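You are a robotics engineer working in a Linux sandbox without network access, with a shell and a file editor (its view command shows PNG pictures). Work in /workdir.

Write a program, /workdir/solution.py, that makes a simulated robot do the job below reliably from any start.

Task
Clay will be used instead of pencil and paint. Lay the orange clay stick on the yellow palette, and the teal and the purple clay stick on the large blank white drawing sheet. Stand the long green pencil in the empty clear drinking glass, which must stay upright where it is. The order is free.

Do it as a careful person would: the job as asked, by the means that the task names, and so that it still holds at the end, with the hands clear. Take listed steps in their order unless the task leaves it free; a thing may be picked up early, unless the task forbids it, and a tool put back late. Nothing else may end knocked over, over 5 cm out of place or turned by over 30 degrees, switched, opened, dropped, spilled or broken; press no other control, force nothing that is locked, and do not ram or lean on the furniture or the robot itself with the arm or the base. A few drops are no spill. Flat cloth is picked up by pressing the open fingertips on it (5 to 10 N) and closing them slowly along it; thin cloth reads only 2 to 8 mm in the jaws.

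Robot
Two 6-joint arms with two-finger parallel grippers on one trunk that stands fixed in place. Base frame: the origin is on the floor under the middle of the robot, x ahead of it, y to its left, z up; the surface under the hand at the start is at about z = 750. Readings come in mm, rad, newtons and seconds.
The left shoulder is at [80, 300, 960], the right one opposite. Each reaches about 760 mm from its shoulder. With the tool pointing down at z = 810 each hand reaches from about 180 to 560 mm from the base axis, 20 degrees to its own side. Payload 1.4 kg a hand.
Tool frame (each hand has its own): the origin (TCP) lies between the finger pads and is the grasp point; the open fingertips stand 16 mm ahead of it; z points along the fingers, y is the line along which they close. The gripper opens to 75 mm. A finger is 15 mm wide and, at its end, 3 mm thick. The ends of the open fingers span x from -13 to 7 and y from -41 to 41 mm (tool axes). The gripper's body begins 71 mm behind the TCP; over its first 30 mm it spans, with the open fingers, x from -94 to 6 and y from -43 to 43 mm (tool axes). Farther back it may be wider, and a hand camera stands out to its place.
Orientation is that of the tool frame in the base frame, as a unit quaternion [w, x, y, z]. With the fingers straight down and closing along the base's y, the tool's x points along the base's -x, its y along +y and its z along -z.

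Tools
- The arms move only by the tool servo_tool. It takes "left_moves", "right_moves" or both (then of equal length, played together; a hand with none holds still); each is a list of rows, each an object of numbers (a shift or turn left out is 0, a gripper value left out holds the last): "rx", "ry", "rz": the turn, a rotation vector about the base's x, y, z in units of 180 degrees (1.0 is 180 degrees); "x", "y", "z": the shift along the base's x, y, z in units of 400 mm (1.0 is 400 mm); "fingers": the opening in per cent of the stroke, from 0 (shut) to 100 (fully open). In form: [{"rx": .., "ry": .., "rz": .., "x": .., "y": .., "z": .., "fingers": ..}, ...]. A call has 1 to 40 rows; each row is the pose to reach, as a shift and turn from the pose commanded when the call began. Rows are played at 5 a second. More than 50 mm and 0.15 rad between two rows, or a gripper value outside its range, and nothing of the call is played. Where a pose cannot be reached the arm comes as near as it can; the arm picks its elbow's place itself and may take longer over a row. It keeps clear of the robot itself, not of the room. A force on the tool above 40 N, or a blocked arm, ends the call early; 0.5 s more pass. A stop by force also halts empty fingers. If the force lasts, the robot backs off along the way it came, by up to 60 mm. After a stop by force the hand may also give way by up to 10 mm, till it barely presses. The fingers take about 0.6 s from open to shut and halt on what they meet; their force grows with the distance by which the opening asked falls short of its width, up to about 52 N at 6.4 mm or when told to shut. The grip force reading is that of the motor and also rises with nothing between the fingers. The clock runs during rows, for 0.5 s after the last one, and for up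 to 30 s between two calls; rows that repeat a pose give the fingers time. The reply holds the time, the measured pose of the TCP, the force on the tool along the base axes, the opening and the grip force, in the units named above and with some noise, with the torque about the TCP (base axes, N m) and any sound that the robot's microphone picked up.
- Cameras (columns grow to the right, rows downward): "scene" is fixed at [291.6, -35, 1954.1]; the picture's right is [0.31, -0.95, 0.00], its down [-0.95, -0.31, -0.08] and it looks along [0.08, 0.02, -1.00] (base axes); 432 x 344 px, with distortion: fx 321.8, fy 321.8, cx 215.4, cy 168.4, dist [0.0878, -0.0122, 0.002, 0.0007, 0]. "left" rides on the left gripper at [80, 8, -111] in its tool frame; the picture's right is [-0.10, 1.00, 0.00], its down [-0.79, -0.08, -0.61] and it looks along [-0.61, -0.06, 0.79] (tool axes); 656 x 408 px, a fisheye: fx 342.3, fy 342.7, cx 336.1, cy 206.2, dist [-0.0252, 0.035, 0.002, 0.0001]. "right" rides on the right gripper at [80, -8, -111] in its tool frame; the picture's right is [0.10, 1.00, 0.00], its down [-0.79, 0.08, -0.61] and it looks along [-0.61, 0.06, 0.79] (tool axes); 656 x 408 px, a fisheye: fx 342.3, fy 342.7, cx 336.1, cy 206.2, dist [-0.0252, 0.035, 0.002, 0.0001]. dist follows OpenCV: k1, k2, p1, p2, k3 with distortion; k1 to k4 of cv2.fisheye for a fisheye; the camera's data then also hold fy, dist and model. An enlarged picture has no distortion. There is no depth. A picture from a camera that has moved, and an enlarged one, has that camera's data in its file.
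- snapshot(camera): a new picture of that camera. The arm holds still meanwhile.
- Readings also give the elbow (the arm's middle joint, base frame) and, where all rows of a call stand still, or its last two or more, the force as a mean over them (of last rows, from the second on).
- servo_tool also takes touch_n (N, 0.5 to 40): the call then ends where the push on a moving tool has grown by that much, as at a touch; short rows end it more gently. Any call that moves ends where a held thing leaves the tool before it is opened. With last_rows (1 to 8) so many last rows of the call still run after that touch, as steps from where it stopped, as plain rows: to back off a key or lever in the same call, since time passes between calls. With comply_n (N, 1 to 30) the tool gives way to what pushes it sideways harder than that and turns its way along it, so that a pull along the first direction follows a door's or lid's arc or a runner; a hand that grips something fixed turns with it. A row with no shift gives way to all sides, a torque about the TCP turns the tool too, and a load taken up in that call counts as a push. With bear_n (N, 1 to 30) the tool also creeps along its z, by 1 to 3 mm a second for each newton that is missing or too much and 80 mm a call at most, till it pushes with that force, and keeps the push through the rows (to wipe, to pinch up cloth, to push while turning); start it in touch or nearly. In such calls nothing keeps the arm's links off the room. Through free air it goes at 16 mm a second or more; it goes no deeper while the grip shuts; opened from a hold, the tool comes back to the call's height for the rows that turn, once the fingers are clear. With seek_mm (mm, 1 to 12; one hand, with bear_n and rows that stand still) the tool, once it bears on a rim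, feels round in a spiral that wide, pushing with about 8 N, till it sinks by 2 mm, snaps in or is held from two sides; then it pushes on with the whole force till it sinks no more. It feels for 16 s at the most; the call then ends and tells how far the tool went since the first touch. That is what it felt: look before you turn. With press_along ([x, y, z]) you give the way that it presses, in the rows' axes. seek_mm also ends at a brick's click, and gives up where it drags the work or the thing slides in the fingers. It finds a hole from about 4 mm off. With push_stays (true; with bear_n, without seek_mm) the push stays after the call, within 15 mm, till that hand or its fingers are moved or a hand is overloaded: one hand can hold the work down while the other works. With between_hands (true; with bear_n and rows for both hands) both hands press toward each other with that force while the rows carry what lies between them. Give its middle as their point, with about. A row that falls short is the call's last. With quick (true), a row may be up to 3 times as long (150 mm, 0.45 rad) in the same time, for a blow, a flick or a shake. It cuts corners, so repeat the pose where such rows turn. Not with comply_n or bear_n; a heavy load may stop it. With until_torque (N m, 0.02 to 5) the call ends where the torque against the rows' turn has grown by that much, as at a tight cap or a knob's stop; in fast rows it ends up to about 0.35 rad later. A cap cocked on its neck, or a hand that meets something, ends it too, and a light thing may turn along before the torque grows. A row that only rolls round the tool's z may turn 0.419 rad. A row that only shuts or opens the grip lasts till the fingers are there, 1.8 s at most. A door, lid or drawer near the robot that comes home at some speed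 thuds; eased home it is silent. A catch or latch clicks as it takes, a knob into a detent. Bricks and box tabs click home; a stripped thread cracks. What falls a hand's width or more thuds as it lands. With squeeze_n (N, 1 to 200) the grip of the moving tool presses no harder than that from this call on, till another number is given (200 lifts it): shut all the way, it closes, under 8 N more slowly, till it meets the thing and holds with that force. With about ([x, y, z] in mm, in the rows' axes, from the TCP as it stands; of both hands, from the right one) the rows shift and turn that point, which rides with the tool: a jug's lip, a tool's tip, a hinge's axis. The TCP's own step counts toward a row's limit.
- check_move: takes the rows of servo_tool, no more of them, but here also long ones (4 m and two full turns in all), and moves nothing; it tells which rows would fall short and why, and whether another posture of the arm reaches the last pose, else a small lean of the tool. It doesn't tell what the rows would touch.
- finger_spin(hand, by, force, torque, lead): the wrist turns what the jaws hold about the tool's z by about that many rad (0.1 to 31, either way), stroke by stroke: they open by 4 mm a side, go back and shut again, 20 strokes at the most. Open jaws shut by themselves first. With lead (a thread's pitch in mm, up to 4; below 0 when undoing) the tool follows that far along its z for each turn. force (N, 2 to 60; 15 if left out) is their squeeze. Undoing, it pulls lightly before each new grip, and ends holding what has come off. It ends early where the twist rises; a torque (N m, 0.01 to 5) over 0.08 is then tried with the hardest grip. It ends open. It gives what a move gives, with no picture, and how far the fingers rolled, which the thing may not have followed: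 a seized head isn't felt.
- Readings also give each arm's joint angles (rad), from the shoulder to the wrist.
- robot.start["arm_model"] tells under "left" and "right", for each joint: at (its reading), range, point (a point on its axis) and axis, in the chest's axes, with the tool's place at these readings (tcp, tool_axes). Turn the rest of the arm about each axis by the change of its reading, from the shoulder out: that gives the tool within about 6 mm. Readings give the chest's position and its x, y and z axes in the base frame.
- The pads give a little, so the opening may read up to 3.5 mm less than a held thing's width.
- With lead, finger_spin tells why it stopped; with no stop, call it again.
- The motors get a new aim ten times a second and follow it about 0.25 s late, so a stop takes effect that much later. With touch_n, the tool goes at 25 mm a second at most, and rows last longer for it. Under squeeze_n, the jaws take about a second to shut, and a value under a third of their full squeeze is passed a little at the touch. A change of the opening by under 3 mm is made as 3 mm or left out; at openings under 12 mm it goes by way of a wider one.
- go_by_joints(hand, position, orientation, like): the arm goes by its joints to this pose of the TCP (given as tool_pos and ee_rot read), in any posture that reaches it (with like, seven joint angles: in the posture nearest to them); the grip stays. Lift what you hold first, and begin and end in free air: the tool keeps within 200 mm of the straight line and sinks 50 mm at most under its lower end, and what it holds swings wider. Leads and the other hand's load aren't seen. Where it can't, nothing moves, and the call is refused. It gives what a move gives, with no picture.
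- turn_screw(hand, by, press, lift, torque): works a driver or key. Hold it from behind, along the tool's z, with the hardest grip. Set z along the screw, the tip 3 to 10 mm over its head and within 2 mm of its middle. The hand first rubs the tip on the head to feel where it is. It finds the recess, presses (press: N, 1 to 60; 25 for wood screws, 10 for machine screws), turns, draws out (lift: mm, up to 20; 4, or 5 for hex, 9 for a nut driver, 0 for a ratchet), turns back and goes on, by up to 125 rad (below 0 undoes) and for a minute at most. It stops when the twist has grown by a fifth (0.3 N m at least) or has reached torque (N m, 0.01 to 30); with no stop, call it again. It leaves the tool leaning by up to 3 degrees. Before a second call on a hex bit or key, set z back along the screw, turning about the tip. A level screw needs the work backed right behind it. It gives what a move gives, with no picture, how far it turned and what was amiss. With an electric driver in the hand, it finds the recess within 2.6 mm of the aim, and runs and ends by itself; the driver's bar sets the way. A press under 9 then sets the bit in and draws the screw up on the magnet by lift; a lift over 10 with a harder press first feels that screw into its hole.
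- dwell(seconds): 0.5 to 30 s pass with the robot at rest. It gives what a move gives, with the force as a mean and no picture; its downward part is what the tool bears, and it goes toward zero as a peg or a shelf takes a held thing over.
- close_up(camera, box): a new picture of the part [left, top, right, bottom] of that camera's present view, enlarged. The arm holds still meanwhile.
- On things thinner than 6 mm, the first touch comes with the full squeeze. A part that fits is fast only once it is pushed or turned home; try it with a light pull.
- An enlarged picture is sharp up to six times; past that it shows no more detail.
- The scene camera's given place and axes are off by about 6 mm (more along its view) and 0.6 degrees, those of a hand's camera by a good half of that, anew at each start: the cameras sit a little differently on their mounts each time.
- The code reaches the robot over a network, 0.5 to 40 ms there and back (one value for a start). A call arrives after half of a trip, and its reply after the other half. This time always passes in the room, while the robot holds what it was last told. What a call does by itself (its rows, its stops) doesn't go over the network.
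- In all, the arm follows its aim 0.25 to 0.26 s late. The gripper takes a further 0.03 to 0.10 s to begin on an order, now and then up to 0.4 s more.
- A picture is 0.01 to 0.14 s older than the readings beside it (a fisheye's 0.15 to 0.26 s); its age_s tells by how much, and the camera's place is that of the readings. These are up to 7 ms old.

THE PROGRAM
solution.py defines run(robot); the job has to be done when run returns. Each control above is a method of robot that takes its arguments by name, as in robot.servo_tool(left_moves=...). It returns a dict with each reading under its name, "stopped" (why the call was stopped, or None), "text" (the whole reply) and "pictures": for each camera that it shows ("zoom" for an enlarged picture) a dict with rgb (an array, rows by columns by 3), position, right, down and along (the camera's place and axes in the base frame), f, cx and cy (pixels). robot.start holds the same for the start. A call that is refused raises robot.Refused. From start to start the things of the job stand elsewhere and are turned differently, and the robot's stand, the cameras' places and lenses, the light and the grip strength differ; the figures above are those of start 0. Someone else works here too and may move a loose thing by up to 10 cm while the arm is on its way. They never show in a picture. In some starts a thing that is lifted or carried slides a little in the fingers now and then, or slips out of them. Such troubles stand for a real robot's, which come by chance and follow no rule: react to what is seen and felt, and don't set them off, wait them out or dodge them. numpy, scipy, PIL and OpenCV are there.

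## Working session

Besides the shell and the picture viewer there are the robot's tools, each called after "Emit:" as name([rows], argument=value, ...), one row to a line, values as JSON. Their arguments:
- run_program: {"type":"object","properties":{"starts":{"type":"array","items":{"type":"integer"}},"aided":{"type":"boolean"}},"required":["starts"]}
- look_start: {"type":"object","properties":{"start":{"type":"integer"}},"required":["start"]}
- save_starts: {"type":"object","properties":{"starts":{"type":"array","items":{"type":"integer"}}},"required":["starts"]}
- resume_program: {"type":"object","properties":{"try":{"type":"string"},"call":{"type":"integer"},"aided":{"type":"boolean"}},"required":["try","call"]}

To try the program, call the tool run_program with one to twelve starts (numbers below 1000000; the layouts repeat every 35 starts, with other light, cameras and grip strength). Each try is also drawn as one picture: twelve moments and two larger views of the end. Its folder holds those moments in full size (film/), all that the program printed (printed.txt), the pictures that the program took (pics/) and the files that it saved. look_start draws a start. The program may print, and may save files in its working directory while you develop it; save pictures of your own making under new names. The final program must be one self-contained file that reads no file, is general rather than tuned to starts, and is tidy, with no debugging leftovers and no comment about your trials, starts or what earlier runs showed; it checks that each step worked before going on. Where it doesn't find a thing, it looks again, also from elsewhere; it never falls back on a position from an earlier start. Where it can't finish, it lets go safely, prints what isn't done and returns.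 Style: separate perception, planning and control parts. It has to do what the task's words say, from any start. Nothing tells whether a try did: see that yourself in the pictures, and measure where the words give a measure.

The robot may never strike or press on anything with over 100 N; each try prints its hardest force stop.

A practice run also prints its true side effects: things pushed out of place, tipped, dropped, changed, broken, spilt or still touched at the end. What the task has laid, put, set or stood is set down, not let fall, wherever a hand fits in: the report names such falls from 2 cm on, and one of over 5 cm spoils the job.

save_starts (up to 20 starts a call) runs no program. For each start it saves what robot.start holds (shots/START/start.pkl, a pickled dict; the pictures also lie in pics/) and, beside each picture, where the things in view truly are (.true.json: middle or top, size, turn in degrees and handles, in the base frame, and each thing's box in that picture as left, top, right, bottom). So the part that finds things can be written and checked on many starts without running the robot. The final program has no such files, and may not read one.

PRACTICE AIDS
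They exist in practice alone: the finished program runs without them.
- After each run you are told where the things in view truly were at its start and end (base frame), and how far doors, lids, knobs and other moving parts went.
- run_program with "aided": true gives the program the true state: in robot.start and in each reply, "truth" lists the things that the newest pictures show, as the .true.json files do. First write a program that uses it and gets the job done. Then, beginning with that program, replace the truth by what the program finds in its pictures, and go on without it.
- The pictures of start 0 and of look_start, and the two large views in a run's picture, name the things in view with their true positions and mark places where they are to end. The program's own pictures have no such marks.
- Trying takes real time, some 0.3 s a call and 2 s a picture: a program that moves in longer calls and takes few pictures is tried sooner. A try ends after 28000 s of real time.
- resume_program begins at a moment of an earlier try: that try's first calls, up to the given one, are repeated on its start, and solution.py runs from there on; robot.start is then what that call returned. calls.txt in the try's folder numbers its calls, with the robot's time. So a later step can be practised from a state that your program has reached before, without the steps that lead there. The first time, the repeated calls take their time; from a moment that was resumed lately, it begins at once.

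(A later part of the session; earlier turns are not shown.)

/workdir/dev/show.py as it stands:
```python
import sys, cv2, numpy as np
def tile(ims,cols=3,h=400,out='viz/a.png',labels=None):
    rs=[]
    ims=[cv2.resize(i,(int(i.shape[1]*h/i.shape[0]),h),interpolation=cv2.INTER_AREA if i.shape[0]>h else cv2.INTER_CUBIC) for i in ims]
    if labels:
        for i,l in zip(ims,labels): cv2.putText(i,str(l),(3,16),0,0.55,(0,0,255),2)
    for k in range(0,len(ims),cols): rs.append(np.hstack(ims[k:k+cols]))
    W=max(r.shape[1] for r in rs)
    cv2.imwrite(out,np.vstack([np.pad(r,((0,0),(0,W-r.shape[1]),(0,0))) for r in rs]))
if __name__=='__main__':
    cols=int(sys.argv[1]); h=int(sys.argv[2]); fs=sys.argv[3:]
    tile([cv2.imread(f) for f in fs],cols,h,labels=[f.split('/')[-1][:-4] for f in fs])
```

```bash
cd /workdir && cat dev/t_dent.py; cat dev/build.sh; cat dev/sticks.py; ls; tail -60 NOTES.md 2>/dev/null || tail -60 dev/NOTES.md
```

```text
import re,glob,sys,pickle,numpy as np; sys.path[:0]=['/workdir']
import solution as S
from scipy.spatial.transform import Rotation
rows=[]
for d in sorted(glob.glob('runs/0*')):
    if d[5:8]<(sys.argv[1] if len(sys.argv)>1 else '014'): continue
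    try: T=open(d+'/trace.txt').read().split('\n'); L=pickle.load(open(d+'/log.pkl','rb'))
    except Exception: continue
    for k,l in enumerate(T):
        if not re.match(r'\s*\d+ +grip\(',l): continue
        s=next(x for x in T[k::-1] if 'sight(' in x)
        P=re.findall(r'Pick\((\w+),(\w+),.*?Bar(\[.*?\])(\[.*?\]),\s?s(-?\d+) p(-?\d+) r(-?\d+) y(-?\d+).*?surf([\d.]+)\)',s)
        c,h,cen,ax,sl,pi,ro,ya,sf=P[-1]
        if c=='green': continue
        i=int(l.split()[0]); j=int(s.split()[0]); pose=lambda st:S.Pose(np.array(st[h+'_tool_pos']),Rotation.from_quat(np.roll(st[h+'_ee_rot'],-1)).as_matrix())
        st=lambda i:next(x[2] for x in L[i::-1] if x[0]=='servo_tool')
        g=pose(st(i-1)); low=min(g.to_base(t)[2] for t in S.FINGERTIP)
        slide=(g.to_base(S.PINCH)-np.array(eval(cen)))@np.array(eval(ax))
        G=[];n=i
        while n<len(L) and not(L[n][0]=='servo_tool' and L[n][1].get(h+'_moves',[{}])[0].get('fingers',0)>0):
            if L[n][0]=='servo_tool': G.append((L[n][2][h+'_finger_gap'],L[n][2][h+'_gripper_force']))
            n+=1
        rows.append((G[-1][0],d[6:].replace('_start',':'),c[:2],int(pi),int(ro),round(slide),round(low-float(P[0][-1]),1),round(low-float(sf),1)," ".join(f"{a}/{b}" for a,b in G[:11]),G[1][1]))
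print(len(rows)); 
for r in sorted(rows)[:12]+sorted(rows)[-3:]: print(*r)
a=np.array([(r[0],abs(r[3]),abs(r[5]),r[6],r[7],r[9]) for r in rows]); print(np.percentile(a,[5,25,50,75,95],axis=0).round(1))
a=a[a[:,0]>5]; print(np.corrcoef(a.T)[0].round(2))
for lo,hi in((0,15),(15,28),(28,45)):
    for s0,s1 in((0,12),(12,21),(21,40)):
        b=a[(a[:,1]>=lo)&(a[:,1]<hi)&(a[:,2]>=s0)&(a[:,2]<s1)]
        if len(b): print('pitch',lo,hi,'slide',s0,s1,len(b),b[:,0].mean().round(1),(b[:,0]<16).sum())
#!/bin/sh
cd /workdir; cat src/*.py > solution.py; [ "$1" = dev ] && cat dev/hook.py >> solution.py; python -c "import solution" && wc -l solution.py; rm -rf __pycache__
"""crops of the sticks in the last scene close-ups of a run"""
import sys,glob,json,cv2,numpy as np; sys.path[:0]=['/workdir','/workdir/dev']
import solution as S, cache2 as C
from show import tile
ims=[];lab=[]
for d in sorted(sum((glob.glob('runs/'+a+'*') for a in sys.argv[1:]),[])):
    fs=sorted(glob.glob(d+'/pics/*zoom.png'),key=lambda f:int(f.split('/')[-1].split('_')[0]))[-7:]
    t=S.TopView.whole(755,*[S.Picture(C.load(f)) for f in fs]); row=[]
    for c in('orange','teal','purple'):
        b=S.find_bar(t,c)
        if not b: row.append(np.zeros((60,150,3),np.uint8)); continue
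        u,v=np.meshgrid(np.linspace(-50,50,150),np.linspace(-20,20,60)); P=b.centre+u[...,None]*b.axis+v[...,None]*np.cross(S.UP,b.axis)
        idx=((P-t.grid.corner)[...,:2]/t.step).astype(np.float32)
        row.append((np.clip(cv2.remap(t.rgb,idx[...,1].copy(),idx[...,0].copy(),cv2.INTER_CUBIC),0,1)[...,::-1]*255).astype(np.uint8))
    ims.append(np.vstack([np.full((16,150,3),255,np.uint8)]+row)); lab.append(d.split('start')[1])
tile(ims,min(len(ims),12),170,labels=lab)
NOTES.md
dev
pics
runs
shots
solution.py
src
start0
viz
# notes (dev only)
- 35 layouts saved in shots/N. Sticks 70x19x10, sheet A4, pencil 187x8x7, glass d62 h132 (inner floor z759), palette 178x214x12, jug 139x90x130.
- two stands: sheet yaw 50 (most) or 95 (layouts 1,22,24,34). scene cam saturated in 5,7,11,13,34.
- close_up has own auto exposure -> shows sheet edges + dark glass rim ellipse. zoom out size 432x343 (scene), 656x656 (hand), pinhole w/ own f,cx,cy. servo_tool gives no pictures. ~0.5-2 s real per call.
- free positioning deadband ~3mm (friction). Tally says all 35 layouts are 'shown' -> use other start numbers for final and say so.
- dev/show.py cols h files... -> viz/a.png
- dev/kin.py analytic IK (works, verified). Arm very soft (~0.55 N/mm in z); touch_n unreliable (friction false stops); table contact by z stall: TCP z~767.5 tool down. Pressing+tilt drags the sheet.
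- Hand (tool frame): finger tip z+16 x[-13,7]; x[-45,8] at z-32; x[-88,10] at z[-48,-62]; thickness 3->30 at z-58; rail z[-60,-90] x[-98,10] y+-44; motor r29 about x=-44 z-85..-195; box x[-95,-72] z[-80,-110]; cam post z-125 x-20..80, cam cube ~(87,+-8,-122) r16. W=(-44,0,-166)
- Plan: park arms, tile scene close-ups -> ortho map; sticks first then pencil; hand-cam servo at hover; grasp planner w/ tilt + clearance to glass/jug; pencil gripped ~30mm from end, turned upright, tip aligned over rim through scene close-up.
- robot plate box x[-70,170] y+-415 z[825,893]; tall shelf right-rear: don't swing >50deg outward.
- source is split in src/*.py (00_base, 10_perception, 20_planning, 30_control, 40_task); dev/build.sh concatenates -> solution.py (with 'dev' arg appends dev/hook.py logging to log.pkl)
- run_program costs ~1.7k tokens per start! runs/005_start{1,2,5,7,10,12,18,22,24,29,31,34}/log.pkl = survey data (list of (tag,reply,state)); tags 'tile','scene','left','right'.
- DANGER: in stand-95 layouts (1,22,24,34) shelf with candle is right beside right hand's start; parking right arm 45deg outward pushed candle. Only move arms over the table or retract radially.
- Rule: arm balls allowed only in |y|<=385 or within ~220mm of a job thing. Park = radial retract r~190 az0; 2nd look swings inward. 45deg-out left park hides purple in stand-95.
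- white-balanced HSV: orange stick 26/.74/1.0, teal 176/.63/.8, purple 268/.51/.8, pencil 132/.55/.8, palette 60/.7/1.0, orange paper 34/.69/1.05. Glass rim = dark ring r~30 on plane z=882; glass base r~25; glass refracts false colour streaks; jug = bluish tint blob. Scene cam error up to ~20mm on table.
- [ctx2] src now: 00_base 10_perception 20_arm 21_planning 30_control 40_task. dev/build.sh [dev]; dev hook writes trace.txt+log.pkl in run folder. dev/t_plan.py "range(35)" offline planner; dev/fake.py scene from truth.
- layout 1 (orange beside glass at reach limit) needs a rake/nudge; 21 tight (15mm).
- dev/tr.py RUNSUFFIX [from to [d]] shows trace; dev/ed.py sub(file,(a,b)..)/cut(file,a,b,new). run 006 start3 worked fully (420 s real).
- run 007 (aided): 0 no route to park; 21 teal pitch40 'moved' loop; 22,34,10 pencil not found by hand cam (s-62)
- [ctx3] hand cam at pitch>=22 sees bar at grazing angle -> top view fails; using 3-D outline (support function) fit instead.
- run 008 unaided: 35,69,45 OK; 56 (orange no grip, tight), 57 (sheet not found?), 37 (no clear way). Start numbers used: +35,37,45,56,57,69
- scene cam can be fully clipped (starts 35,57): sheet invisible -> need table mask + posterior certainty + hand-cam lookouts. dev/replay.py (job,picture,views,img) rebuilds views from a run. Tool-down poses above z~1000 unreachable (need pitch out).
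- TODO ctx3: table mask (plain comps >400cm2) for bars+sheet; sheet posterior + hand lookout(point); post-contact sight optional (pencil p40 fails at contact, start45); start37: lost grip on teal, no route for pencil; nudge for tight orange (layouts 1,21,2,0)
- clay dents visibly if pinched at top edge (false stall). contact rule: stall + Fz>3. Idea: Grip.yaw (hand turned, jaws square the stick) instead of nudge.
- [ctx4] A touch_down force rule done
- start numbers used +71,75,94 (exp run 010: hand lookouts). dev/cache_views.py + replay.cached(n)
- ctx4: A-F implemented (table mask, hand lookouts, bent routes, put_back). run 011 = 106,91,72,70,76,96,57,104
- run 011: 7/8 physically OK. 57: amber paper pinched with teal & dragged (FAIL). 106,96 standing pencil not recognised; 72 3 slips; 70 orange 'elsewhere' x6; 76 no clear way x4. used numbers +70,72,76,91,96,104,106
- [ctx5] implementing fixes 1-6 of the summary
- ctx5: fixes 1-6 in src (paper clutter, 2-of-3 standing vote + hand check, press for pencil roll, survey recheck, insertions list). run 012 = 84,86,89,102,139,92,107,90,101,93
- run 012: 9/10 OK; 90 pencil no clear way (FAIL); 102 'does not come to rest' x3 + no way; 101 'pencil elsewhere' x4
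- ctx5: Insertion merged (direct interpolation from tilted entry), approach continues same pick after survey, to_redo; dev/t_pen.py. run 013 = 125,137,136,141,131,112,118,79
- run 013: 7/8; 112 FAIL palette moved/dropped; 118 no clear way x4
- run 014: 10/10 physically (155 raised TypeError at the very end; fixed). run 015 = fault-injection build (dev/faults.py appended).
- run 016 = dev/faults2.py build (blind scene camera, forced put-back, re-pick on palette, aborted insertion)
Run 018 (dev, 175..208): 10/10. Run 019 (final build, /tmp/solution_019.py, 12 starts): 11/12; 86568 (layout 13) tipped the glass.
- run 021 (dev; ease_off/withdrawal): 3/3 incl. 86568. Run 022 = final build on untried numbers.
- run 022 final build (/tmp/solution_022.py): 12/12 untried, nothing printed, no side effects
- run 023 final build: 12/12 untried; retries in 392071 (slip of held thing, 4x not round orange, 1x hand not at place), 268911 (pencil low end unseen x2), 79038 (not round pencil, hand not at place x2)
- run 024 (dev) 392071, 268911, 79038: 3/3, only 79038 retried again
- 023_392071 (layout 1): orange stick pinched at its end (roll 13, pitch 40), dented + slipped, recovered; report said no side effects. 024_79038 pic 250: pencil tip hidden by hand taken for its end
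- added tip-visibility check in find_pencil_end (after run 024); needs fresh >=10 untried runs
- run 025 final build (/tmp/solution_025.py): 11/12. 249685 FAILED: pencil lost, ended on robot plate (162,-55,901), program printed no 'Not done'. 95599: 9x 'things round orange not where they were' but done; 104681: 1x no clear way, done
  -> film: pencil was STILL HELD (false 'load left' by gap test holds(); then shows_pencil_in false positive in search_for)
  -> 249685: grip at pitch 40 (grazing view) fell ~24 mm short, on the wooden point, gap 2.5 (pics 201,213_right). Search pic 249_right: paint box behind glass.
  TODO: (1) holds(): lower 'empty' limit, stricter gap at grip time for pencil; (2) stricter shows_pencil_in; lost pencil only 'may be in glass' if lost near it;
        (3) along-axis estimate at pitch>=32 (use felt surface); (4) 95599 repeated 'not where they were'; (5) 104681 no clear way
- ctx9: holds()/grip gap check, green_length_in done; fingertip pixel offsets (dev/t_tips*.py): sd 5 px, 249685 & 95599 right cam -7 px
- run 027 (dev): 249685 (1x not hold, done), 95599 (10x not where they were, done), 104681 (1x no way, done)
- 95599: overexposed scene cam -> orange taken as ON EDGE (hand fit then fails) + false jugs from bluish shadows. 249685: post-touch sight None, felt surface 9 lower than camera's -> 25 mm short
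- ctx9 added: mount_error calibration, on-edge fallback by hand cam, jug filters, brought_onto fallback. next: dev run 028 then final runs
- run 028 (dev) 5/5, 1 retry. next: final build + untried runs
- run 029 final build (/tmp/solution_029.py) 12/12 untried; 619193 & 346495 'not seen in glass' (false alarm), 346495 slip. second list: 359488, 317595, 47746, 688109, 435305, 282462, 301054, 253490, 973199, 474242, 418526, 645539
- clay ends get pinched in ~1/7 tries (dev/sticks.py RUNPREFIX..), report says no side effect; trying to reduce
```

```bash
cd /workdir && python dev/t_dent.py 014 2>&1 | cut -c1-230; ls runs | tail -30
```

```text
157
10.4 17:167 or 0 0 -1 1.7 -4.0 19.3/3.0 14.8/13.5 12.1/17.3 9.5/27.7 10.4/7.4 10.4/7.7 10.4/7.9 10.4/7.8 10.4/7.3 10.4/7.5 10.4/8.3 13.5
12.9 24:392071 or 40 13 -17 0.3 3.5 16.4/3.8 16.4/3.1 12.9/4.4 12.9/4.3 12.9/3.7 12.9/3.7 12.9/3.6 12.9/3.3 12.9/3.5 12.9/3.9 12.9/3.5 3.1
13.9 16:167 or 32 0 -18 0.9 -1.5 17.1/3.7 16.9/3.5 14.0/5.5 13.9/4.4 13.9/4.8 13.9/4.2 13.9/4.8 13.9/4.0 13.9/4.4 13.9/4.6 13.9/4.8 3.5
14.8 28:392071 or 40 13 -16 0.3 3.1 17.9/3.0 17.9/3.8 14.8/5.1 14.8/4.7 14.8/4.4 14.8/5.4 14.8/4.5 14.8/4.3 14.8/4.4 14.8/4.6 14.8/4.3 3.8
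15.1 15:164 te 0 0 -24 1.2 0.8 18.4/3.7 18.4/2.9 18.4/3.5 15.1/4.9 15.1/5.1 15.1/5.3 15.1/4.8 15.1/5.2 15.1/5.7 15.1/5.4 2.9
15.2 18:205 or -24 0 20 2.5 1.6 18.2/3.1 18.1/3.3 18.1/3.5 18.1/3.0 18.1/3.4 18.1/3.3 18.1/3.1 18.1/2.8 18.1/3.0 18.1/2.8 15.2/7.2 3.3
15.2 18:208 pu 12 0 0 0.6 -1.6 19.1/3.0 19.1/3.2 19.1/2.8 19.1/3.2 19.1/3.1 19.1/3.0 19.1/3.4 19.1/2.8 19.1/3.0 15.6/12.6 15.2/5.4 3.2
15.9 16:174 te 40 0 -24 1.2 7.0 19.2/3.1 16.2/5.9 16.2/5.6 15.9/4.7 15.9/4.8 15.9/4.3 15.9/4.0 15.9/3.9 15.9/4.0 15.9/4.0 15.9/4.1 5.9
16.0 24:79038 or -24 0 23 0.8 1.3 18.8/3.4 18.8/2.9 18.8/3.3 18.8/3.5 18.8/3.7 18.8/3.4 18.8/2.7 18.8/2.9 18.8/3.2 18.8/3.1 16.0/7.8 2.9
16.1 27:95599 or -12 7 -17 0.1 2.3 19.2/3.3 19.2/3.1 16.4/6.6 16.4/5.7 16.1/5.3 16.1/5.5 16.1/5.7 16.1/5.1 16.1/4.7 16.1/5.7 16.4/5.8 3.1
16.3 18:176 or 40 13 -20 0.1 4.0 16.5/4.4 16.5/4.3 16.3/3.4 16.3/3.9 16.3/3.8 16.3/3.5 16.3/3.3 16.3/3.0 16.3/3.7 16.3/3.7 16.3/4.0 4.3
16.8 16:101 or 0 7 1 0.3 3.3 17.0/8.1 17.0/7.4 16.8/7.2 16.8/7.4 16.8/6.8 16.8/6.7 16.8/6.4 16.8/6.8 16.8/7.0 16.8/5.8 16.8/6.5 7.4
19.0 24:79038 pu 0 0 5 0.9 -2.0 19.3/3.6 19.3/3.4 19.0/3.3 19.0/2.8 19.0/2.9 19.0/3.2 19.0/3.6 19.0/3.0 19.0/3.5 19.0/2.8 19.0/2.8 3.4
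19.1 14:149 or 22 0 6 1.0 3.2 19.1/3.5 19.1/4.0 19.1/3.3 19.1/3.2 19.1/3.3 19.1/3.3 19.1/3.3 19.1/2.9 19.1/3.2 19.1/3.5 19.1/3.3 4.0
19.2 15:57 te 0 0 -17 0.8 3.0 19.2/3.1 19.2/3.4 19.2/2.9 19.2/2.9 19.2/3.6 19.2/2.7 19.2/2.4 19.2/3.2 19.2/3.3 19.2/3.1 19.2/3.3 3.4
[[16.   0.   0.   0.3 -3.8  3.3]
 [17.6 12.   2.   0.7 -1.2  4. ]
 [18.  22.   5.   1.   0.6  4.7]
 [18.7 32.  17.   1.1  2.6  5.4]
 [18.9 40.  23.2  1.6  4.1  6.4]]
[ 1.   -0.22 -0.26 -0.04 -0.05 -0.34]
pitch 0 15 slide 0 12 70 18.2 2
pitch 0 15 slide 12 21 4 17.8 0
pitch 0 15 slide 21 40 3 17.4 1
pitch 15 28 slide 0 12 13 18.2 0
pitch 15 28 slide 12 21 7 17.7 1
pitch 15 28 slide 21 40 12 17.7 0
pitch 28 45 slide 0 12 7 18.0 0
pitch 28 45 slide 12 21 35 17.4 3
pitch 28 45 slide 21 40 6 17.5 1
025_start493813
025_start496106
025_start60008
025_start75339
025_start811557
025_start814292
025_start820534
025_start95599
025_start98482
026_start249685
027_start104681
027_start249685
027_start95599
028_start249685
028_start392071
028_start79038
028_start86568
028_start95599
029_start232226
029_start346495
029_start414468
029_start514047
029_start619193
029_start687697
029_start700932
029_start731491
029_start84231
029_start87198
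029_start897680
029_start911204
```

```bash
cd /workdir && cat src/21_planning.py
```

```text
# ---------------------------------------------------------------- planning: grips, goals and routes

MAST = Vessel(np.array([0.0, 0.0, PLATE[1, 2]]), 40.0, 1000.0)
OWN_LANE, NEAR_THINGS = 430.0, 270.0
LOW_CLUTTER = 20.0
CARRY_HEIGHT = 40.0
HIGH_HOVER, LOW_HOVER = 70.0, 14.0
PENCIL_SLIDE, PENCIL_RELEASE = PENCIL_SIZE[0] / 2 - 32.0, 50.0
STICK_SLIDES = (0.0, -8.0, 8.0, -15.0, 15.0, -20.0, 20.0, -24.0, 24.0)
STICK_YAWS = np.radians([0, -14, 14, -28, 28])
GRIP_PITCHES = np.radians([0, -12, -24, 12, 22, 32, 40])
GRIP_ROLLS = np.radians([0, -7, 7, -13, 13])
# The room between each finger and the bar, and what so little room costs.
FINGER_MARGINS = ((13.0, 0.0), (9.0, 0.7), (6.0, 2.0))
SEAT_LEANS = np.radians([0, -6, 6, -11, 11])
ABOVE_RIM, ARRIVAL = 32.0, 15.0 * UP
PARK_HEIGHT = 985.0
LEAST_SLACK = 0.05
SHARES = np.linspace(0, 1, 25)[:, None]


def shortfall(value, good, bad, weight=1.0):
    """A cost that is zero at good and beyond, rises to the weight at bad, and is infinite past that."""
    return np.where(value < bad, np.inf, weight * (np.maximum(good - value, 0) / (good - bad)) ** 2)


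def sight_gaps(camera, points, centres, radii):
    """For each point, by how much its line of sight to the camera misses the balls."""
    rays = unit(camera - points)[..., None, :, :]
    offsets = centres[..., None, :] - points[..., None, :, :]
    along = np.maximum((offsets * rays).sum(-1, keepdims=True), 0)
    return (norm(offsets - along * rays) - radii[:, None]).min(-2)


def tool_rotation(azimuth, pitch=0.0, roll=0.0):
    """Fingers down and the hand's camera behind them, seen along the azimuth; pitch tips the fingers forward."""
    return turn_about("z", azimuth) @ turn_about("x", roll) @ turn_about("y", -pitch) @ TOOL_DOWN


def hover(pose, distance):
    """A little higher, and drawn back along the fingers."""
    return pose.shifted(12 * UP - distance * pose.R[..., 2])


def withdrawal(pose):
    """The poses by which the hand leaves a pencil that stands in the glass: up from the rim, and then back."""
    return pose.shifted(25 * UP), pose.shifted(35 * UP - 75 * unit(pose.R[..., 2] * LEVEL))


@dataclass(frozen=True)
class Grip:
    """How the fingers take a bar that lies flat; the hand's camera is on the side away from the bar's axis.

    Roll and yaw keep the hand off an obstacle; the closing fingers then square the bar.
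    """
    slide: float
    pitch: float
    roll: float = 0.0
    yaw: float = 0.0
    margin: float = 0.0

    def __getitem__(self, index):
        return Grip(self.slide[index], self.pitch[index], self.roll[index], self.yaw[index], self.margin[index])

    @property
    def squared(self):
        return Grip(self.slide, self.pitch)

    def opening(self, size):
        return size[1] / np.cos(self.yaw) + 22 * abs(np.tan(self.yaw)) + 2 * self.margin

    def pose(self, centre, azimuth, surface):
        """The pose with the fingertips level with the surface."""
        R = tool_rotation(azimuth + self.yaw, self.pitch, self.roll)
        p = (centre + np.asarray(self.slide)[..., None] * heading(azimuth) - R @ PINCH) * LEVEL
        return Pose(p + (surface - (R[..., 2, :] @ FINGERTIP.T).min(-1))[..., None] * UP, R)

    def load(self, size):
        """The bar in the tool frame once the fingers have squared it, its axis pointing to the longer end."""
        bar = Bar(size[2] / 2 * UP, heading(0.0 if self.slide < 0 else np.pi), size)
        return bar.in_tool(self.squared.pose(np.zeros(3), np.array(0.0), 0.0))


@dataclass(frozen=True)
class Pick:
    cost: float
    colour: str
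    hand: str
    bar: Bar
    grip: Grip
    surface: float
    clearance: float

    @property
    def pose(self):
        return self.grip.pose(self.bar.centre, azimuth_of(self.bar.axis), self.surface)

    @property
    def opening(self):
        return self.grip.opening(self.bar.size)

    @property
    def kind(self):
        return self.colour, self.hand, round(self.grip.pitch, 2)

    def taken_at(self, pose):
        return replace(self, grip=replace(self.grip, slide=(pose.to_base(PINCH) - self.bar.centre) @ self.bar.axis))

    def brought_onto(self, surface, camera):
        """The pick that lies on that surface, and in the same direction from the camera."""
        point = self.bar.at(self.grip.slide)
        shift = onto_plane(camera, point, surface + self.bar.size[2] / 2) - point
        return replace(self, bar=self.bar.shifted(shift), surface=surface)

    def is_met_at(self, pose):
        """Whether fingers at that pose stand on both sides of the right part of the bar."""
        miss = pose.to_base(PINCH) - self.pose.to_base(PINCH)
        return (abs(miss @ self.bar.axis) < (6.0 if abs(self.grip.slide) > 12 else 10.0)
                and abs(miss @ np.cross(UP, self.bar.axis)) < max(self.grip.margin - 3, 3.5) and -14 < miss[2] < 7)


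@dataclass(frozen=True)
class Insertion:
    """How a held pencil goes into the glass: the hand's turn round it, and its lean as a rotation vector.

    Above the glass, swing and tilt are added to these; they fade as the pencil sinks.
    """
    azimuth: np.ndarray
    lean: np.ndarray
    swing: np.ndarray = 0.0
    tilt: np.ndarray = 0.0

    def __getitem__(self, index):
        return Insertion(self.azimuth[index], self.lean[index], self.swing[index], self.tilt[index])

    def pose(self, load, glass, share):
        """The hand's pose at that share of the way from above the rim to the glass's floor."""
        depth = share * (ABOVE_RIM + glass.height - GLASS_FLOOR) - ABOVE_RIM
        lean, across = self.lean + (1 - share) * self.tilt, unit(np.cross(load.axis, [0.0, 1.0, 0.0]))
        R = (turn(lean) @ tool_rotation(self.azimuth + (1 - share) * self.swing)
             @ np.array([np.cross(across, load.axis), across, load.axis]))
        low_end = glass.rim - depth * UP - np.cross(lean, 0.4 * max(depth, 0) * UP)
        return Pose(low_end - R @ load.at(load.size[0] / 2), R)


@dataclass(frozen=True)
class Goal:
    cost: float
    pose: Pose


def cheapest(costs, poses):
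    return Goal(costs.min(), poses[costs.argmin()]) if len(costs) and np.isfinite(costs.min()) else None


class Planner:
    """Plans for one arm while the other stands still. Till the glass is found, all below its height is solid."""

    def __init__(self, arm, other_balls, camera, scene):
        self.arm, self.other_balls, self.camera, self.scene = arm, other_balls, camera, scene
        self.vessels, self.landmarks = [MAST, *scene.vessels()], scene.landmarks()
        self.floor = TABLE_Z + LOW_CLUTTER + (0.0 if scene.glass else GLASS_HEIGHT)

    def clearance(self, centres, radii):
        """From tall things, from the robot itself, and from the unknown space away from the job."""
        gaps = [vessel.distance(centres) for vessel in self.vessels] + [box_distance(centres, PLATE) + 8]
        gaps += [norm(centres - centre) - radius for centre, radius in zip(*self.other_balls)]
        known = [OWN_LANE - abs(centres[..., 1])] + [NEAR_THINGS - norm((centres - point)[..., :2])
                                                     for point in self.landmarks]
        return (np.min([*gaps, np.max(known, 0)], 0) - radii).min(-1)

    def clearance_at(self, poses, in_tool, wanted=True):
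        """The clearance at each of the wanted poses; those out of reach have none."""
        result = np.zeros(len(poses.p))
        reached = (self.arm.reach(poses) > 0) & wanted
        if reached.any():
            result[reached] = self.clearance(*self.arm.balls(self.arm.posture(poses[reached]), in_tool))
        return result

    def reach_cost(self, *poses):
        return shortfall(np.min([self.arm.reach(pose) for pose in poses], 0), 0.4, LEAST_SLACK, 5)

    def picks(self, colour):
        """Ways to take that bar, the cheapest first, one for each pitch and end."""
        bar, palette, picks = self.scene.bars[colour], self.scene.areas.get("palette"), {}
        surface = palette.z if palette and palette.margin(bar.centre) > 0 else TABLE_Z
        for side, yaw in product((bar, replace(bar, axis=-bar.axis)), [0.0] if colour == "green" else STICK_YAWS):
            for margin, margin_cost in FINGER_MARGINS:
                slides = [PENCIL_SLIDE, -PENCIL_SLIDE] if colour == "green" else STICK_SLIDES
                grips = Grip(*combinations(slides, GRIP_PITCHES, GRIP_ROLLS, [yaw], [margin]))
                costs, clearance = self.grip_costs(colour, side, grips, surface)
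                for i in np.flatnonzero(np.isfinite(costs)):
                    kind = (grips.pitch[i], grips.slide[i] if colour == "green" else 0)
                    if kind not in picks or costs[i] + margin_cost < picks[kind].cost:
                        picks[kind] = Pick(costs[i] + margin_cost, colour, self.arm.hand, side, grips[i], surface,
                                           clearance[i])
        return sorted(picks.values(), key=lambda pick: pick.cost)

    def grip_costs(self, colour, bar, grips, surface):
        """Costs and clearances of grips that share one opening."""
        poses, opening = grips.pose(bar.centre, azimuth_of(bar.axis), surface), grips[0].opening(bar.size)
        costs = (self.reach_cost(poses, hover(poses, HIGH_HOVER), poses.shifted(CARRY_HEIGHT * UP))
                 + (grips.pitch / 0.6) ** 2 + (grips.yaw / 0.25) ** 2)
        costs += (grips.roll / 0.06) ** 2 if colour == "green" else (grips.roll / 0.09) ** 2 + (grips.slide / 16) ** 2
        tips = [poses.to_base([x, side * (gap / 2 + 2), 16])
                for x, side, gap in product((-13, -3, 7), (-1, 1), (opening, bar.size[1]))]
        costs += shortfall(np.maximum(self.scene.gap_to_others(np.array(tips), colour).min(0), -4), 12, -4, 12)
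        if grips.yaw[0]:
            ends = [poses.to_base(PINCH) + (end - grips.slide)[:, None] * heading(azimuth_of(bar.axis) + grips.yaw)
                    for end in np.linspace(-0.5, 0.5, 3) * bar.size[0]]
            room = np.min([vessel.distance(np.array(ends)).min(0) for vessel in self.vessels], 0) - bar.size[1] / 2
            costs += shortfall(room, 15, 3, 3)
        open_to, balls = np.isfinite(costs), self.arm.hand_balls(opening)
        clearance = np.minimum(self.clearance_at(poses, balls, open_to),
                               self.clearance_at(hover(poses, LOW_HOVER), balls, open_to))
        arriving = self.clearance_at(hover(poses, HIGH_HOVER), self.arm.hand_balls(opening + 20), clearance > 4)
        return costs + shortfall(clearance, 50, 4, 14) + shortfall(arriving, 60, 12, 7), clearance

    def spot(self, pick, area):
        """The pose at which the picked bar lies on the area, well inside it and apart from other things."""
        colour, grip, size, coming_from = pick.colour, pick.grip, pick.bar.size, pick.pose
        centres = area.deep_points(18, max(area.depth.max() - 70, 35))
        index, azimuth = combinations(np.arange(len(centres)), np.radians(np.arange(0, 360, 15)))
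        poses = grip.squared.pose(centres[index], azimuth, area.z)
        outline = centres[index] + np.linspace(-0.5, 0.5, 5)[:, None, None] * size[0] * heading(azimuth)
        others = [bar.distance(outline).min(0) for other, bar in self.scene.bars.items() if other != colour]
        if area.z == TABLE_Z:
            others.append(-self.scene.clutter.margin(outline).max(0))
        costs = (self.reach_cost(poses, poses.shifted(CARRY_HEIGHT * UP))
                 + shortfall(area.margin(outline).min(0), 70, 20, 6) + sum(shortfall(gap, 50, 22, 5) for gap in others)
                 + norm(poses.p - coming_from.p) / 400 + norm(poses.turn_from(coming_from)) / 4)
        best = np.argsort(costs)[:300]
        clearance = self.clearance_at(poses[best], self.arm.hand_balls(size[1] + 18))
        return cheapest(costs[best] + shortfall(clearance, 60, 20, 8), poses[best])

    def sight_cost(self, poses, load):
        """What speaks against these poses if the scene camera is to show the pencil's low end and the rim."""
        centres, radii = self.arm.balls(self.arm.posture(poses), self.arm.hand_balls(load.size[1]))
        low_green = poses.to_base(load.at(PENCIL_GREEN / 2))[:, None]
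        end_gap = sight_gaps(self.camera, low_green, centres, radii)[:, 0]
        rim_seen = (sight_gaps(self.camera, self.scene.glass.rim_points(12), centres, radii) > 14).mean(-1)
        return shortfall(end_gap, 32, 13, 5) + shortfall(rim_seen, 0.8, 0.0, 4)

    def seats(self, load):
        """The ways to hold a pencil that stands on the glass's floor, and their costs."""
        azimuth, *lean = combinations(np.radians(np.arange(0, 360, 7.5)), *[SEAT_LEANS] * 2, [0.0])
        seats = Insertion(azimuth, np.stack(lean, -1))
        seated = seats.pose(load, self.scene.glass, 1.0)
        raised, drawn_back = withdrawal(seated)
        costs = self.reach_cost(seated, raised, drawn_back) + shortfall(-norm(seats.lean), 0.0, -0.23, 8)
        for poses, least in ((seated, 2), (drawn_back, 8)):
            clearance = self.clearance_at(poses, self.arm.hand_balls(PENCIL_RELEASE), np.isfinite(costs))
            costs += shortfall(clearance, 35, least, 4)
        return seats, costs

    def insertions(self, load):
        """Pairs of cost and way to bring the pencil into the glass, the cheapest first."""
        glass, (seats, costs) = self.scene.glass, self.seats(load)
        index, swing, *tilt = combinations(np.argsort(costs)[:80], np.radians([0, -15, 15]),
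                                           *[np.radians([0, -10, 10, -20, 20])] * 2, [0.0])
        ways = Insertion(seats.azimuth[index], seats.lean[index], swing, np.stack(tilt, -1))
        above = ways.pose(load, glass, 0.0)
        costs = (costs[index] + self.reach_cost(above, above.shifted(ARRIVAL), ways.pose(load, glass, 0.5))
                 + (norm(ways.tilt) / 0.22) ** 2 + (swing / 0.3) ** 2)
        best = np.argsort(costs)[:600]
        ways, above = ways[best], above[best]
        costs = (costs[best] + self.sight_cost(above, load)
                 + shortfall(self.clearance_at(above, self.arm.hand_balls(0.0)), 50, 20, 3))
        return [(costs[i], ways[i]) for i in np.argsort(costs) if np.isfinite(costs[i])]

    def finish_cost(self, pick):
        """What it costs to bring the bar to its goal after this pick."""
        if not self.scene.has(GOALS[pick.colour]):
            return np.inf
        if pick.colour == "green":
            return min((cost for cost, _ in self.insertions(pick.grip.load(pick.bar.size))), default=np.inf)
        spot = self.spot(pick, self.scene.areas[GOALS[pick.colour]])
        return spot.cost if spot else np.inf

    def best_pick(self, colour, handicap, to_beat):
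        """The pick that is cheapest together with what follows it and with its handicap."""
        best = None
        picks = [replace(pick, cost=pick.cost + handicap(pick)) for pick in self.picks(colour)]
        for pick in sorted(picks, key=lambda pick: pick.cost):
            if pick.cost >= to_beat:
                break
            cost = pick.cost + self.finish_cost(pick)
            if cost < to_beat:
                best, to_beat = replace(pick, cost=cost), cost
        return best

    def parking_poses(self, radii):
        radius, azimuth = combinations(radii, np.radians(np.arange(-80, 81, 16)))
        return Pose(self.arm.base + radius[:, None] * heading(azimuth) + PARK_HEIGHT * UP, tool_rotation(azimuth))

    def hiding(self, poses, points):
        """The share of the points that the arm hides from the scene camera."""
        return (sight_gaps(self.camera, points, *self.arm.balls(self.arm.posture(poses), HAND_HULL)) < 12).mean(-1)

    def way_to_park(self, start, points, in_tool):
        """The route to a drawn-in pose that hides few of the points; none if the arm is as well off where it is."""
        poses = self.parking_poses([150.0, 210.0])
        hiding = self.hiding(poses, points)
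        costs = (40 * hiding + abs(self.arm.posture(poses)[:, 0]) / 3 + self.reach_cost(poses) / 5
                 + shortfall(self.clearance_at(poses, in_tool), 50, 22, 3))
        parked = start.p[2] > PARK_HEIGHT - 25 and norm((start.p - self.arm.base) * LEVEL) < 230
        for i in np.argsort(costs)[:min(6, np.isfinite(costs).sum())]:
            if parked and self.hiding(start, points) <= hiding[i]:
                break
            legs = self.route(start, poses[i], in_tool)
            if legs:
                return legs
        return []

    def lookout(self, point, earlier):
        """A pose from which the hand's camera shows that point beyond the fingertips, unlike the earlier poses."""
        distance, *degrees = combinations([420, 360, 300], range(0, 360, 15), range(-20, 51, 10), range(-20, 21, 10))
        R = tool_rotation(*np.radians(degrees))
        rays = R @ CLEAR_RAY
        poses = Pose(point - distance[:, None] * rays - R @ HAND_CAMERA, R)
        likeness = [(R[:, :, 1] @ pose.R[:, 1]) ** 2 for pose in earlier]
        costs = (self.reach_cost(poses) / 2 + shortfall(-rays[:, 2], 1.0, 0.7, 6) + (R[:, 2, 1] / 0.3) ** 2
                 + (420 - distance) / 35 + sum(3 * like + 3 * like ** 6 for like in likeness))
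        clearance = self.clearance_at(poses, self.arm.hand_balls(FULL_OPENING), np.isfinite(costs))
        return cheapest(costs + shortfall(clearance, 70, 30, 4), poses)

    def plain_routes(self, start, goal):
        """Routes of three legs: up, across and down."""
        first, last = self.arm.posture(start), self.arm.posture(goal)
        swept = self.arm.pose(first + (last - first) * SHARES)
        way = goal.p - start.p
        inward = unit((self.arm.base - (start.p + goal.p) / 2) * LEVEL)
        sideways = np.cross(UP, unit(way * LEVEL))
        bulges = [np.zeros(3)] + [size * sideways for size in (60, -60, 130, -130)] + [90 * inward, 180 * inward]
        heights = [0.0] + [z for z in (830, 880, 940, 1000, 1060, 1120) if z > min(start.p[2], goal.p[2]) + 15]
        for line, bulge, height in product((start.p + way * SHARES, swept.p), bulges, heights):
            up, down = (max(height - end.p[2], 0) * UP for end in (start, goal))
            across = line + up + (down - up) * SHARES + np.sin(np.pi * SHARES) * bulge
            yield [start.shifted(up * SHARES[::4]), Pose(across, swept.R), goal.shifted(down * SHARES[::-4])]

    def bent_routes(self, start, goal):
        """Routes on which each joint swings out in its own way."""
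        first, last = self.arm.posture(start), self.arm.posture(goal)
        waves = np.sin(np.pi * SHARES * [1, 2]) * [0.35, 0.12]
        for sizes in np.random.default_rng(0).normal(size=(1500, 2, len(first))):
            yield [self.arm.pose(first + (last - first) * SHARES + waves @ sizes)]

    def route(self, start, goal, in_tool, lift_cost=0.0):
        """Legs of poses that lead clear of everything, or None."""
        for routes in (self.plain_routes, self.bent_routes):
            options, best = [], (np.inf, None)
            for legs in routes(start, goal):
                path = Pose.joined(*legs)
                lift = path.p[:, 2].max() - max(start.p[2], goal.p[2])
                options.append((norm(np.diff(path.p, axis=0)).sum() + lift_cost * lift, path, legs))
            for cost, path, legs in sorted(options, key=lambda option: option[0]):
                if cost < best[0]:
                    best = min(best, (cost + self.route_risk(path, in_tool), legs), key=lambda option: option[0])
            if best[1]:
                return best[1]
        return None

    def route_risk(self, poses, in_tool):
        """A cost, in mm of way, for coming near to things; infinite if the poses can't be followed."""
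        slack, posture = self.arm.reach(poses), self.arm.posture(poses)
        if slack.min() < min(LEAST_SLACK, slack[0] - 0.01) or abs(np.diff(posture, axis=0)).max() > 0.5:
            return np.inf
        centres, radii = self.arm.balls(posture, in_tool)
        clearance = self.clearance(centres, radii)
        height = (centres[..., 2] - radii).min(-1) - self.floor
        limits = ((clearance, 20), (height, 12), (self.arm.own_clearance(centres, radii), 12))
        if any(gap.min() < min(least, gap[0] - 3, gap[-1] - 3) for gap, least in limits):
            return np.inf
        lacks = np.maximum([(55 - clearance) / 15, (0.2 - slack) / 0.1, (16 - height) / 5], 0)
        return (lacks ** 2).sum(0)[1:] @ norm(np.diff(centres, axis=0)).max(-1)
```

```bash
cd /workdir && ls runs/029_start84231; sed -n 112,145p runs/029_start84231/calls.txt | cut -c1-260; echo; sed -n 80,112p runs/029_start346495/calls.txt | cut -c1-260
```

```text
calls.txt
film
film.png
pics
printed.txt
solution.py
112 113.1 s servo_tool
113 113.8 s servo_tool
114 114.6 s servo_tool
115 115.3 s servo_tool
116 116.0 s servo_tool
117 116.7 s servo_tool
118 116.8 s snapshot
119 117.5 s servo_tool
120 118.3 s servo_tool
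121 119.0 s servo_tool
122 119.7 s servo_tool
123 122.4 s servo_tool
124 123.6 s servo_tool
125 124.4 s servo_tool
126 126.6 s servo_tool
127 127.7 s servo_tool
128 130.6 s servo_tool
129 130.6 s snapshot
130 130.7 s close_up
131 132.3 s servo_tool
132 133.0 s servo_tool
133 133.7 s servo_tool
134 134.4 s servo_tool
135 135.2 s servo_tool
136 135.9 s servo_tool
137 136.8 s servo_tool
138 138.5 s servo_tool
139 139.4 s servo_tool
140 141.8 s servo_tool
141 141.9 s close_up
142 141.9 s close_up
143 142.0 s close_up
144 142.0 s close_up
145 142.1 s close_up

80 86.0 s servo_tool
81 86.7 s servo_tool
82 87.4 s servo_tool
83 88.1 s servo_tool
84 88.9 s servo_tool
85 88.9 s snapshot
86 89.7 s servo_tool
87 90.4 s servo_tool
88 91.1 s servo_tool
89 91.8 s servo_tool
90 94.1 s servo_tool
91 95.3 s servo_tool
92 96.0 s servo_tool
93 97.8 s servo_tool
94 98.9 s servo_tool
95 101.5 s servo_tool
96 101.5 s snapshot
97 101.6 s close_up
98 103.2 s servo_tool
99 103.9 s servo_tool
100 104.6 s servo_tool
101 105.3 s servo_tool
102 106.1 s servo_tool
103 106.8 s servo_tool
104 107.5 s servo_tool
105 108.4 s servo_tool
106 110.1 s servo_tool
107 112.7 s servo_tool
108 112.7 s close_up
109 112.7 s close_up
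110 112.8 s close_up
111 112.8 s close_up
112 112.8 s close_up
```

```bash
cd /workdir && cat dev/hook.py; cat dev/ed.py; cat dev/tr.py
```

```text
# ---- dev hook (not in the final file)
import pickle as _pk, time as _tm, functools as _ft, traceback as _tb
_T=[]; _LOG=[]; _D=[0]
def _f(v):
    if isinstance(v,Pose):
        if v.p.ndim>1: return f"path->{_f(v[-1])}"
        z=v.R[:,2]; return f"P{np.round(v.p,1).tolist()}tilt{np.degrees(np.arccos(np.clip(-z[2],-1,1))):.0f}"
    if isinstance(v,Pick): g=v.grip; return f"Pick({v.colour},{v.hand},cost{v.cost:.1f},c{v.clearance:.0f},{_f(v.bar)},s{g.slide:.0f} p{np.degrees(g.pitch):.0f} r{np.degrees(g.roll):.0f} y{np.degrees(g.yaw):.0f} m{g.margin:.0f} surf{v.surface:.1f})"
    if isinstance(v,Bar): return f"Bar{np.round(v.centre,1).tolist()}{np.round(v.axis,2).tolist()}"
    if isinstance(v,Vessel): return f"V{np.round(v.foot[:2],1).tolist()}"
    if isinstance(v,Hand): return v.name
    if isinstance(v,Goal): return f"Goal({v.cost:.1f},{_f(v.pose)})"
    if isinstance(v,Insertion): return f"Ins(az{np.degrees(v.azimuth):.0f} lean{np.round(np.degrees(v.lean[:2]))} swing{np.degrees(v.swing):.0f} tilt{np.round(np.degrees(v.tilt[:2]))})"
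    if isinstance(v,Scene): return ' '.join([f"{k[:2]}{np.round(b.centre[:2]).tolist()}" for k,b in v.bars.items()]+[f"{k[:2]}{np.round(a.middle[:2]).tolist()}" for k,a in v.areas.items()]+[_f(v.glass),*map(_f,v.jugs),f"stands={v.pencil_stands}"])
    if isinstance(v,np.ndarray): return str(np.round(v,1).tolist()) if v.size<7 else f"arr{v.shape}"
    if isinstance(v,(float,np.floating)): return f"{v:.1f}"
    if v is None or isinstance(v,(str,int,bool,np.bool_)): return str(v)
    return type(v).__name__
def _say(s): _T.append(f"{len(_LOG):3} "+' '*_D[0]+s)
def _wrap(fn,name,after=None,skip=1):
    @_ft.wraps(fn)
    def w(*a,**k):
        _say(f"{name}({', '.join(map(_f,a[skip:]))})"); _D[0]+=1; n=len(_T)
        try: r=fn(*a,**k)
        except Trouble as e: _say(f"!! {e}"); raise
        finally: _D[0]-=1
        s=(_f(r) if r is not None else '')+(' '+after(*a) if after else '')
        if len(_T)==n: _T[-1]+=' = '+s
        elif s: _say(f" = {s}")
        return r
    return w
for _c,_ns in ((Job,'travel stand_clear search_for search_for_sheet overlook put_back sight check_glass recalibrate choose fetch set_down lay_stick stand_pencil aim_pencil wind_up nudge'),(Hand,'settle touch_down rise_to'),(Planner,'')):
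    for _n in _ns.split():
        if hasattr(_c,_n): setattr(_c,_n,_wrap(getattr(_c,_n),_n))
Job.survey=_wrap(Job.survey,'survey',lambda j:_f(j.scene))
Job.measure_pencil=_wrap(Job.measure_pencil,'measure',lambda j,h:f"{_f(h.load)} low {_f(h.load.in_base(h.pose).at(93.5))} {_f(j.scene.glass)}")
Hand.grip=_wrap(Hand.grip,'grip',lambda h,l:f"gap {h.gap} F {h.link.readings[h.name+'_gripper_force']}")
Hand.set_opening=_wrap(Hand.set_opening,'open',lambda h,l:f"gap {h.gap}")
Hand.follow=_wrap(Hand.follow,'.',lambda h,p,*a:f"err{_f(h.pose.p-np.reshape(p.p,(-1,3))[-1])} at z{h.pose.p[2]} F{h.link.readings[h.name+'_wrist_force']} gap {h.gap}")
find_pencil_end=_wrap(find_pencil_end,'find_end')
class _Proxy:
    def __init__(s,r): s._r=r; s.start=r.start; s.Refused=r.Refused
    def __getattr__(s,n):
        def call(**k):
            r=getattr(s._r,n)(**k); c={a:b for a,b in r.items() if a!='pictures'}
            c['pictures']={a:{x:y for x,y in p.items() if x!='rgb'} for a,p in (r.get('pictures') or {}).items()}
            _LOG.append((n,k,c)); return r
        return call
_run=run
def run(robot):
    t=_tm.time()
    try: _run(_Proxy(robot))
    except Exception: _T.append(_tb.format_exc()); print(_T[-1][-700:])
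    finally:
        open('trace.txt','w').write('\n'.join(_T)); _pk.dump(_LOG,open('log.pkl','wb')); print(f"calls {len(_LOG)} real {_tm.time()-t:.0f}s")
def sub(f,*pairs):
    f='/workdir/src/'+f; s=open(f).read()
    for a,b in pairs:
        assert a in s,a
        s=s.replace(a,b)
    open(f,'w').write(s)
def cut(f,a,b,new):
    f='/workdir/src/'+f; s=open(f).read(); i=s.index(a); j=s.index(b,i) if b else len(s); open(f,'w').write(s[:i]+new+s[j:])
import sys,re,glob
d=sorted(glob.glob('runs/*'+sys.argv[1]))[-1]; a,b=(int(sys.argv[2]),int(sys.argv[3])) if len(sys.argv)>3 else (0,9999); dots=len(sys.argv)>4
for l in open(d+'/trace.txt'):
    l=l.rstrip()
    m=re.match(r'\s*(\d+) ',l)
    if m and not a<=int(m[1])<=b: continue
    if not dots and re.match(r'\s*\d+ +(\.\(|settle|open|rise|check_glass\(\) = $|stand_clear|fetch|set_down)',l): continue
    l=re.sub(r'sight\(\w+, Pick\(.*?surf([\d.]+)\)\) = Pick\(.*?(Bar.*?\].*?\]).*',r'sight@\1 = \2',l)
    print(l.replace(', ',',')[:200])
```

```bash
cd /workdir && cat > dev/exp_grip.py <<'EOF'
FIRST, LATER = 5.0, None

def run(robot):
    s = robot.start
    h = min(("left", "right"), key=lambda n: s[n + "_tool_pos"][2])
    out = []
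    def go(rows, **o):
        r = robot.servo_tool(**{h + "_moves": rows}, **o)
        out.append(f"{r[h + '_finger_gap']}/{r[h + '_gripper_force']}")
        return r
    r = go([{"fingers": 0.0}], squeeze_n=FIRST)
    r = go([{"fingers": 0.0}], squeeze_n=FIRST)
    r = go([{"fingers": 0.0}], squeeze_n=FIRST)
    o = {"squeeze_n": LATER} if LATER else {}
    go([{"z": 0.02 * k} for k in range(1, 7)], **o)
    for k in range(3):
        go([{"y": 0.04 * k} for k in range(1, 5)])
        go([{"y": -0.04 * k} for k in range(1, 5)])
        r = robot.dwell(seconds=4); out.append(f"d{r[h + '_finger_gap']}/{r[h + '_gripper_force']}")
    print(h, FIRST, LATER, " ".join(out))
EOF
cp dev/exp_grip.py solution.py
```

```text
(no output)
```

Emit:
resume_program(try="029_start84231", call=122)

```text
start 84231: the program ran to its end; ended at 148 s after 13 calls; force stops 0; side effects: clay teal is still touched; picture: runs/030_start84231/film.png
truly, at the start (base frame, mm): clay stick middle [509.0, -170.0, 755.0]; paint palette middle [322.0, -284.0, 756.0], turned 8.0 degrees; clay stick middle [622.0, 57.0, 755.0]; drawing sheet middle [445.0, 135.0, 750.0], its own corners [[621.0, 182.0, 750.0], [459.0, 316.0, 750.0], [270.0, 87.0, 750.0], [431.0, -47.0, 750.0]], 100% lying open; clay stick middle [552.0, 311.0, 755.0]; pencil middle [400.0, -69.0, 753.0], turned 141.0 degrees; water glass middle [543.0, -117.0, 816.0], turned -49.0 degrees; phone power button middle [309.0, -138.0, 754.0], slid to -0.0 (shut 0.0, open 1.0); mobile phone middle [340.0, -118.0, 754.0], turned 142.0 degrees; water jug middle [624.0, -370.0, 815.0], turned 175.0 degrees; phone volume button middle [285.0, -120.0, 754.0], slid to -0.0 (shut 0.0, open 1.0); paint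 box middle [736.0, -234.0, 758.0], turned 47.0 degrees; modelling clay box middle [752.0, 266.0, 760.0], turned 140.0 degrees; clay tray middle [752.0, 266.0, 754.0], slid to -0.0 (shut 0.0, open 150.0); pale paper sheet middle [792.0, 176.0, 750.0], its own corners [[971.0, 140.0, 750.0], [885.0, 332.0, 750.0], [614.0, 212.0, 750.0], [699.0, 20.0, 750.0]], 100% lying open; clay box flap middle [813.0, 215.0, 759.0], turned to 0.0 degrees (shut 0.0, open 170.0)
truly, at the end (base frame, mm): clay stick middle [509.0, -170.0, 755.0]; paint palette middle [322.0, -284.0, 756.0], turned 8.0 degrees; clay stick middle [625.0, 59.0, 795.0]; drawing sheet middle [442.0, 130.0, 750.0], its own corners [[617.0, 180.0, 750.0], [453.0, 311.0, 750.0], [267.0, 79.0, 750.0], [431.0, -52.0, 750.0]], 100% lying open; clay stick middle [488.0, 195.0, 755.0]; pencil middle [400.0, -69.0, 753.0], turned 141.0 degrees; water glass middle [543.0, -117.0, 816.0], turned -49.0 degrees; paper sheet middle [810.0, 80.0, 751.0], its own corners [[991.0, 94.0, 750.0], [857.0, 255.0, 751.0], [630.0, 65.0, 758.0], [762.0, -96.0, 750.0]], 100% lying open; pale paper sheet middle [792.0, 176.0, 750.0], its own corners [[971.0, 140.0, 750.0], [885.0, 332.0, 750.0], [614.0, 212.0, 750.0], [699.0, 20.0, 750.0]], 100% lying open; modelling clay box middle [752.0, 266.0, 760.0], turned 140.0 degrees; clay tray middle [752.0, 266.0, 754.0], slid to -0.0 (shut 0.0, open 150.0); paper sheet middle [823.0, 182.0, 750.0], its own corners [[1002.0, 149.0, 750.0], [914.0, 340.0, 750.0], [644.0, 214.0, 750.0], [733.0, 24.0, 750.0]], 100% lying open; paper sheet middle [838.0, 18.0, 750.0], its own corners [[1020.0, 24.0, 750.0], [893.0, 191.0, 751.0], [656.0, 12.0, 750.0], [783.0, -155.0, 750.0]], 100% lying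 open; clay box flap middle [813.0, 215.0, 759.0], turned to 0.0 degrees (shut 0.0, open 170.0); paper sheet middle [879.0, 112.0, 751.0], its own corners [[1008.0, -17.0, 750.0], [1044.0, 190.0, 750.0], [751.0, 240.0, 751.0], [715.0, 33.0, 751.0]], 100% lying open; mobile phone middle [340.0, -118.0, 754.0], turned 142.0 degrees
truly, parts that move: phone power button slides from 0 (shut) to 1 (open) mm: -0 at the start, -0 to -0 on the way, -0 at the end; phone volume button slides from 0 (shut) to 1 (open) mm: -0 at the start, -0 to -0 on the way, -0 at the end; clay tray slides from 0 (shut) to 150 (open) mm: -0 at the start, -0 to -0 on the way, -0 at the end; clay box flap turns from 0 (shut) to 170 (open) degrees: 0 at the start, 0 to 0 on the way, 0 at the end
left 5.0 None 16.5/3.9 13.3/4.6 13.0/3.3 9.3/6.4 9.0/5.3 8.7/4.3 d8.7/4.2 8.7/4.1 8.7/4.2 d8.7/4.4 8.7/4.9 8.7/4.3 d8.7/4.4
```

```bash
cd /workdir && sed -e 's/^FIRST, LATER = .*/FIRST, LATER = 3.0, None/' dev/exp_grip.py > solution.py; ls runs/030_start84231 runs/030_start84231/pics | head -30
```

```text
runs/030_start84231:
calls.txt
film
film.png
printed.txt
solution.pyls: cannot access 'runs/030_start84231/pics': No such file or directory
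```

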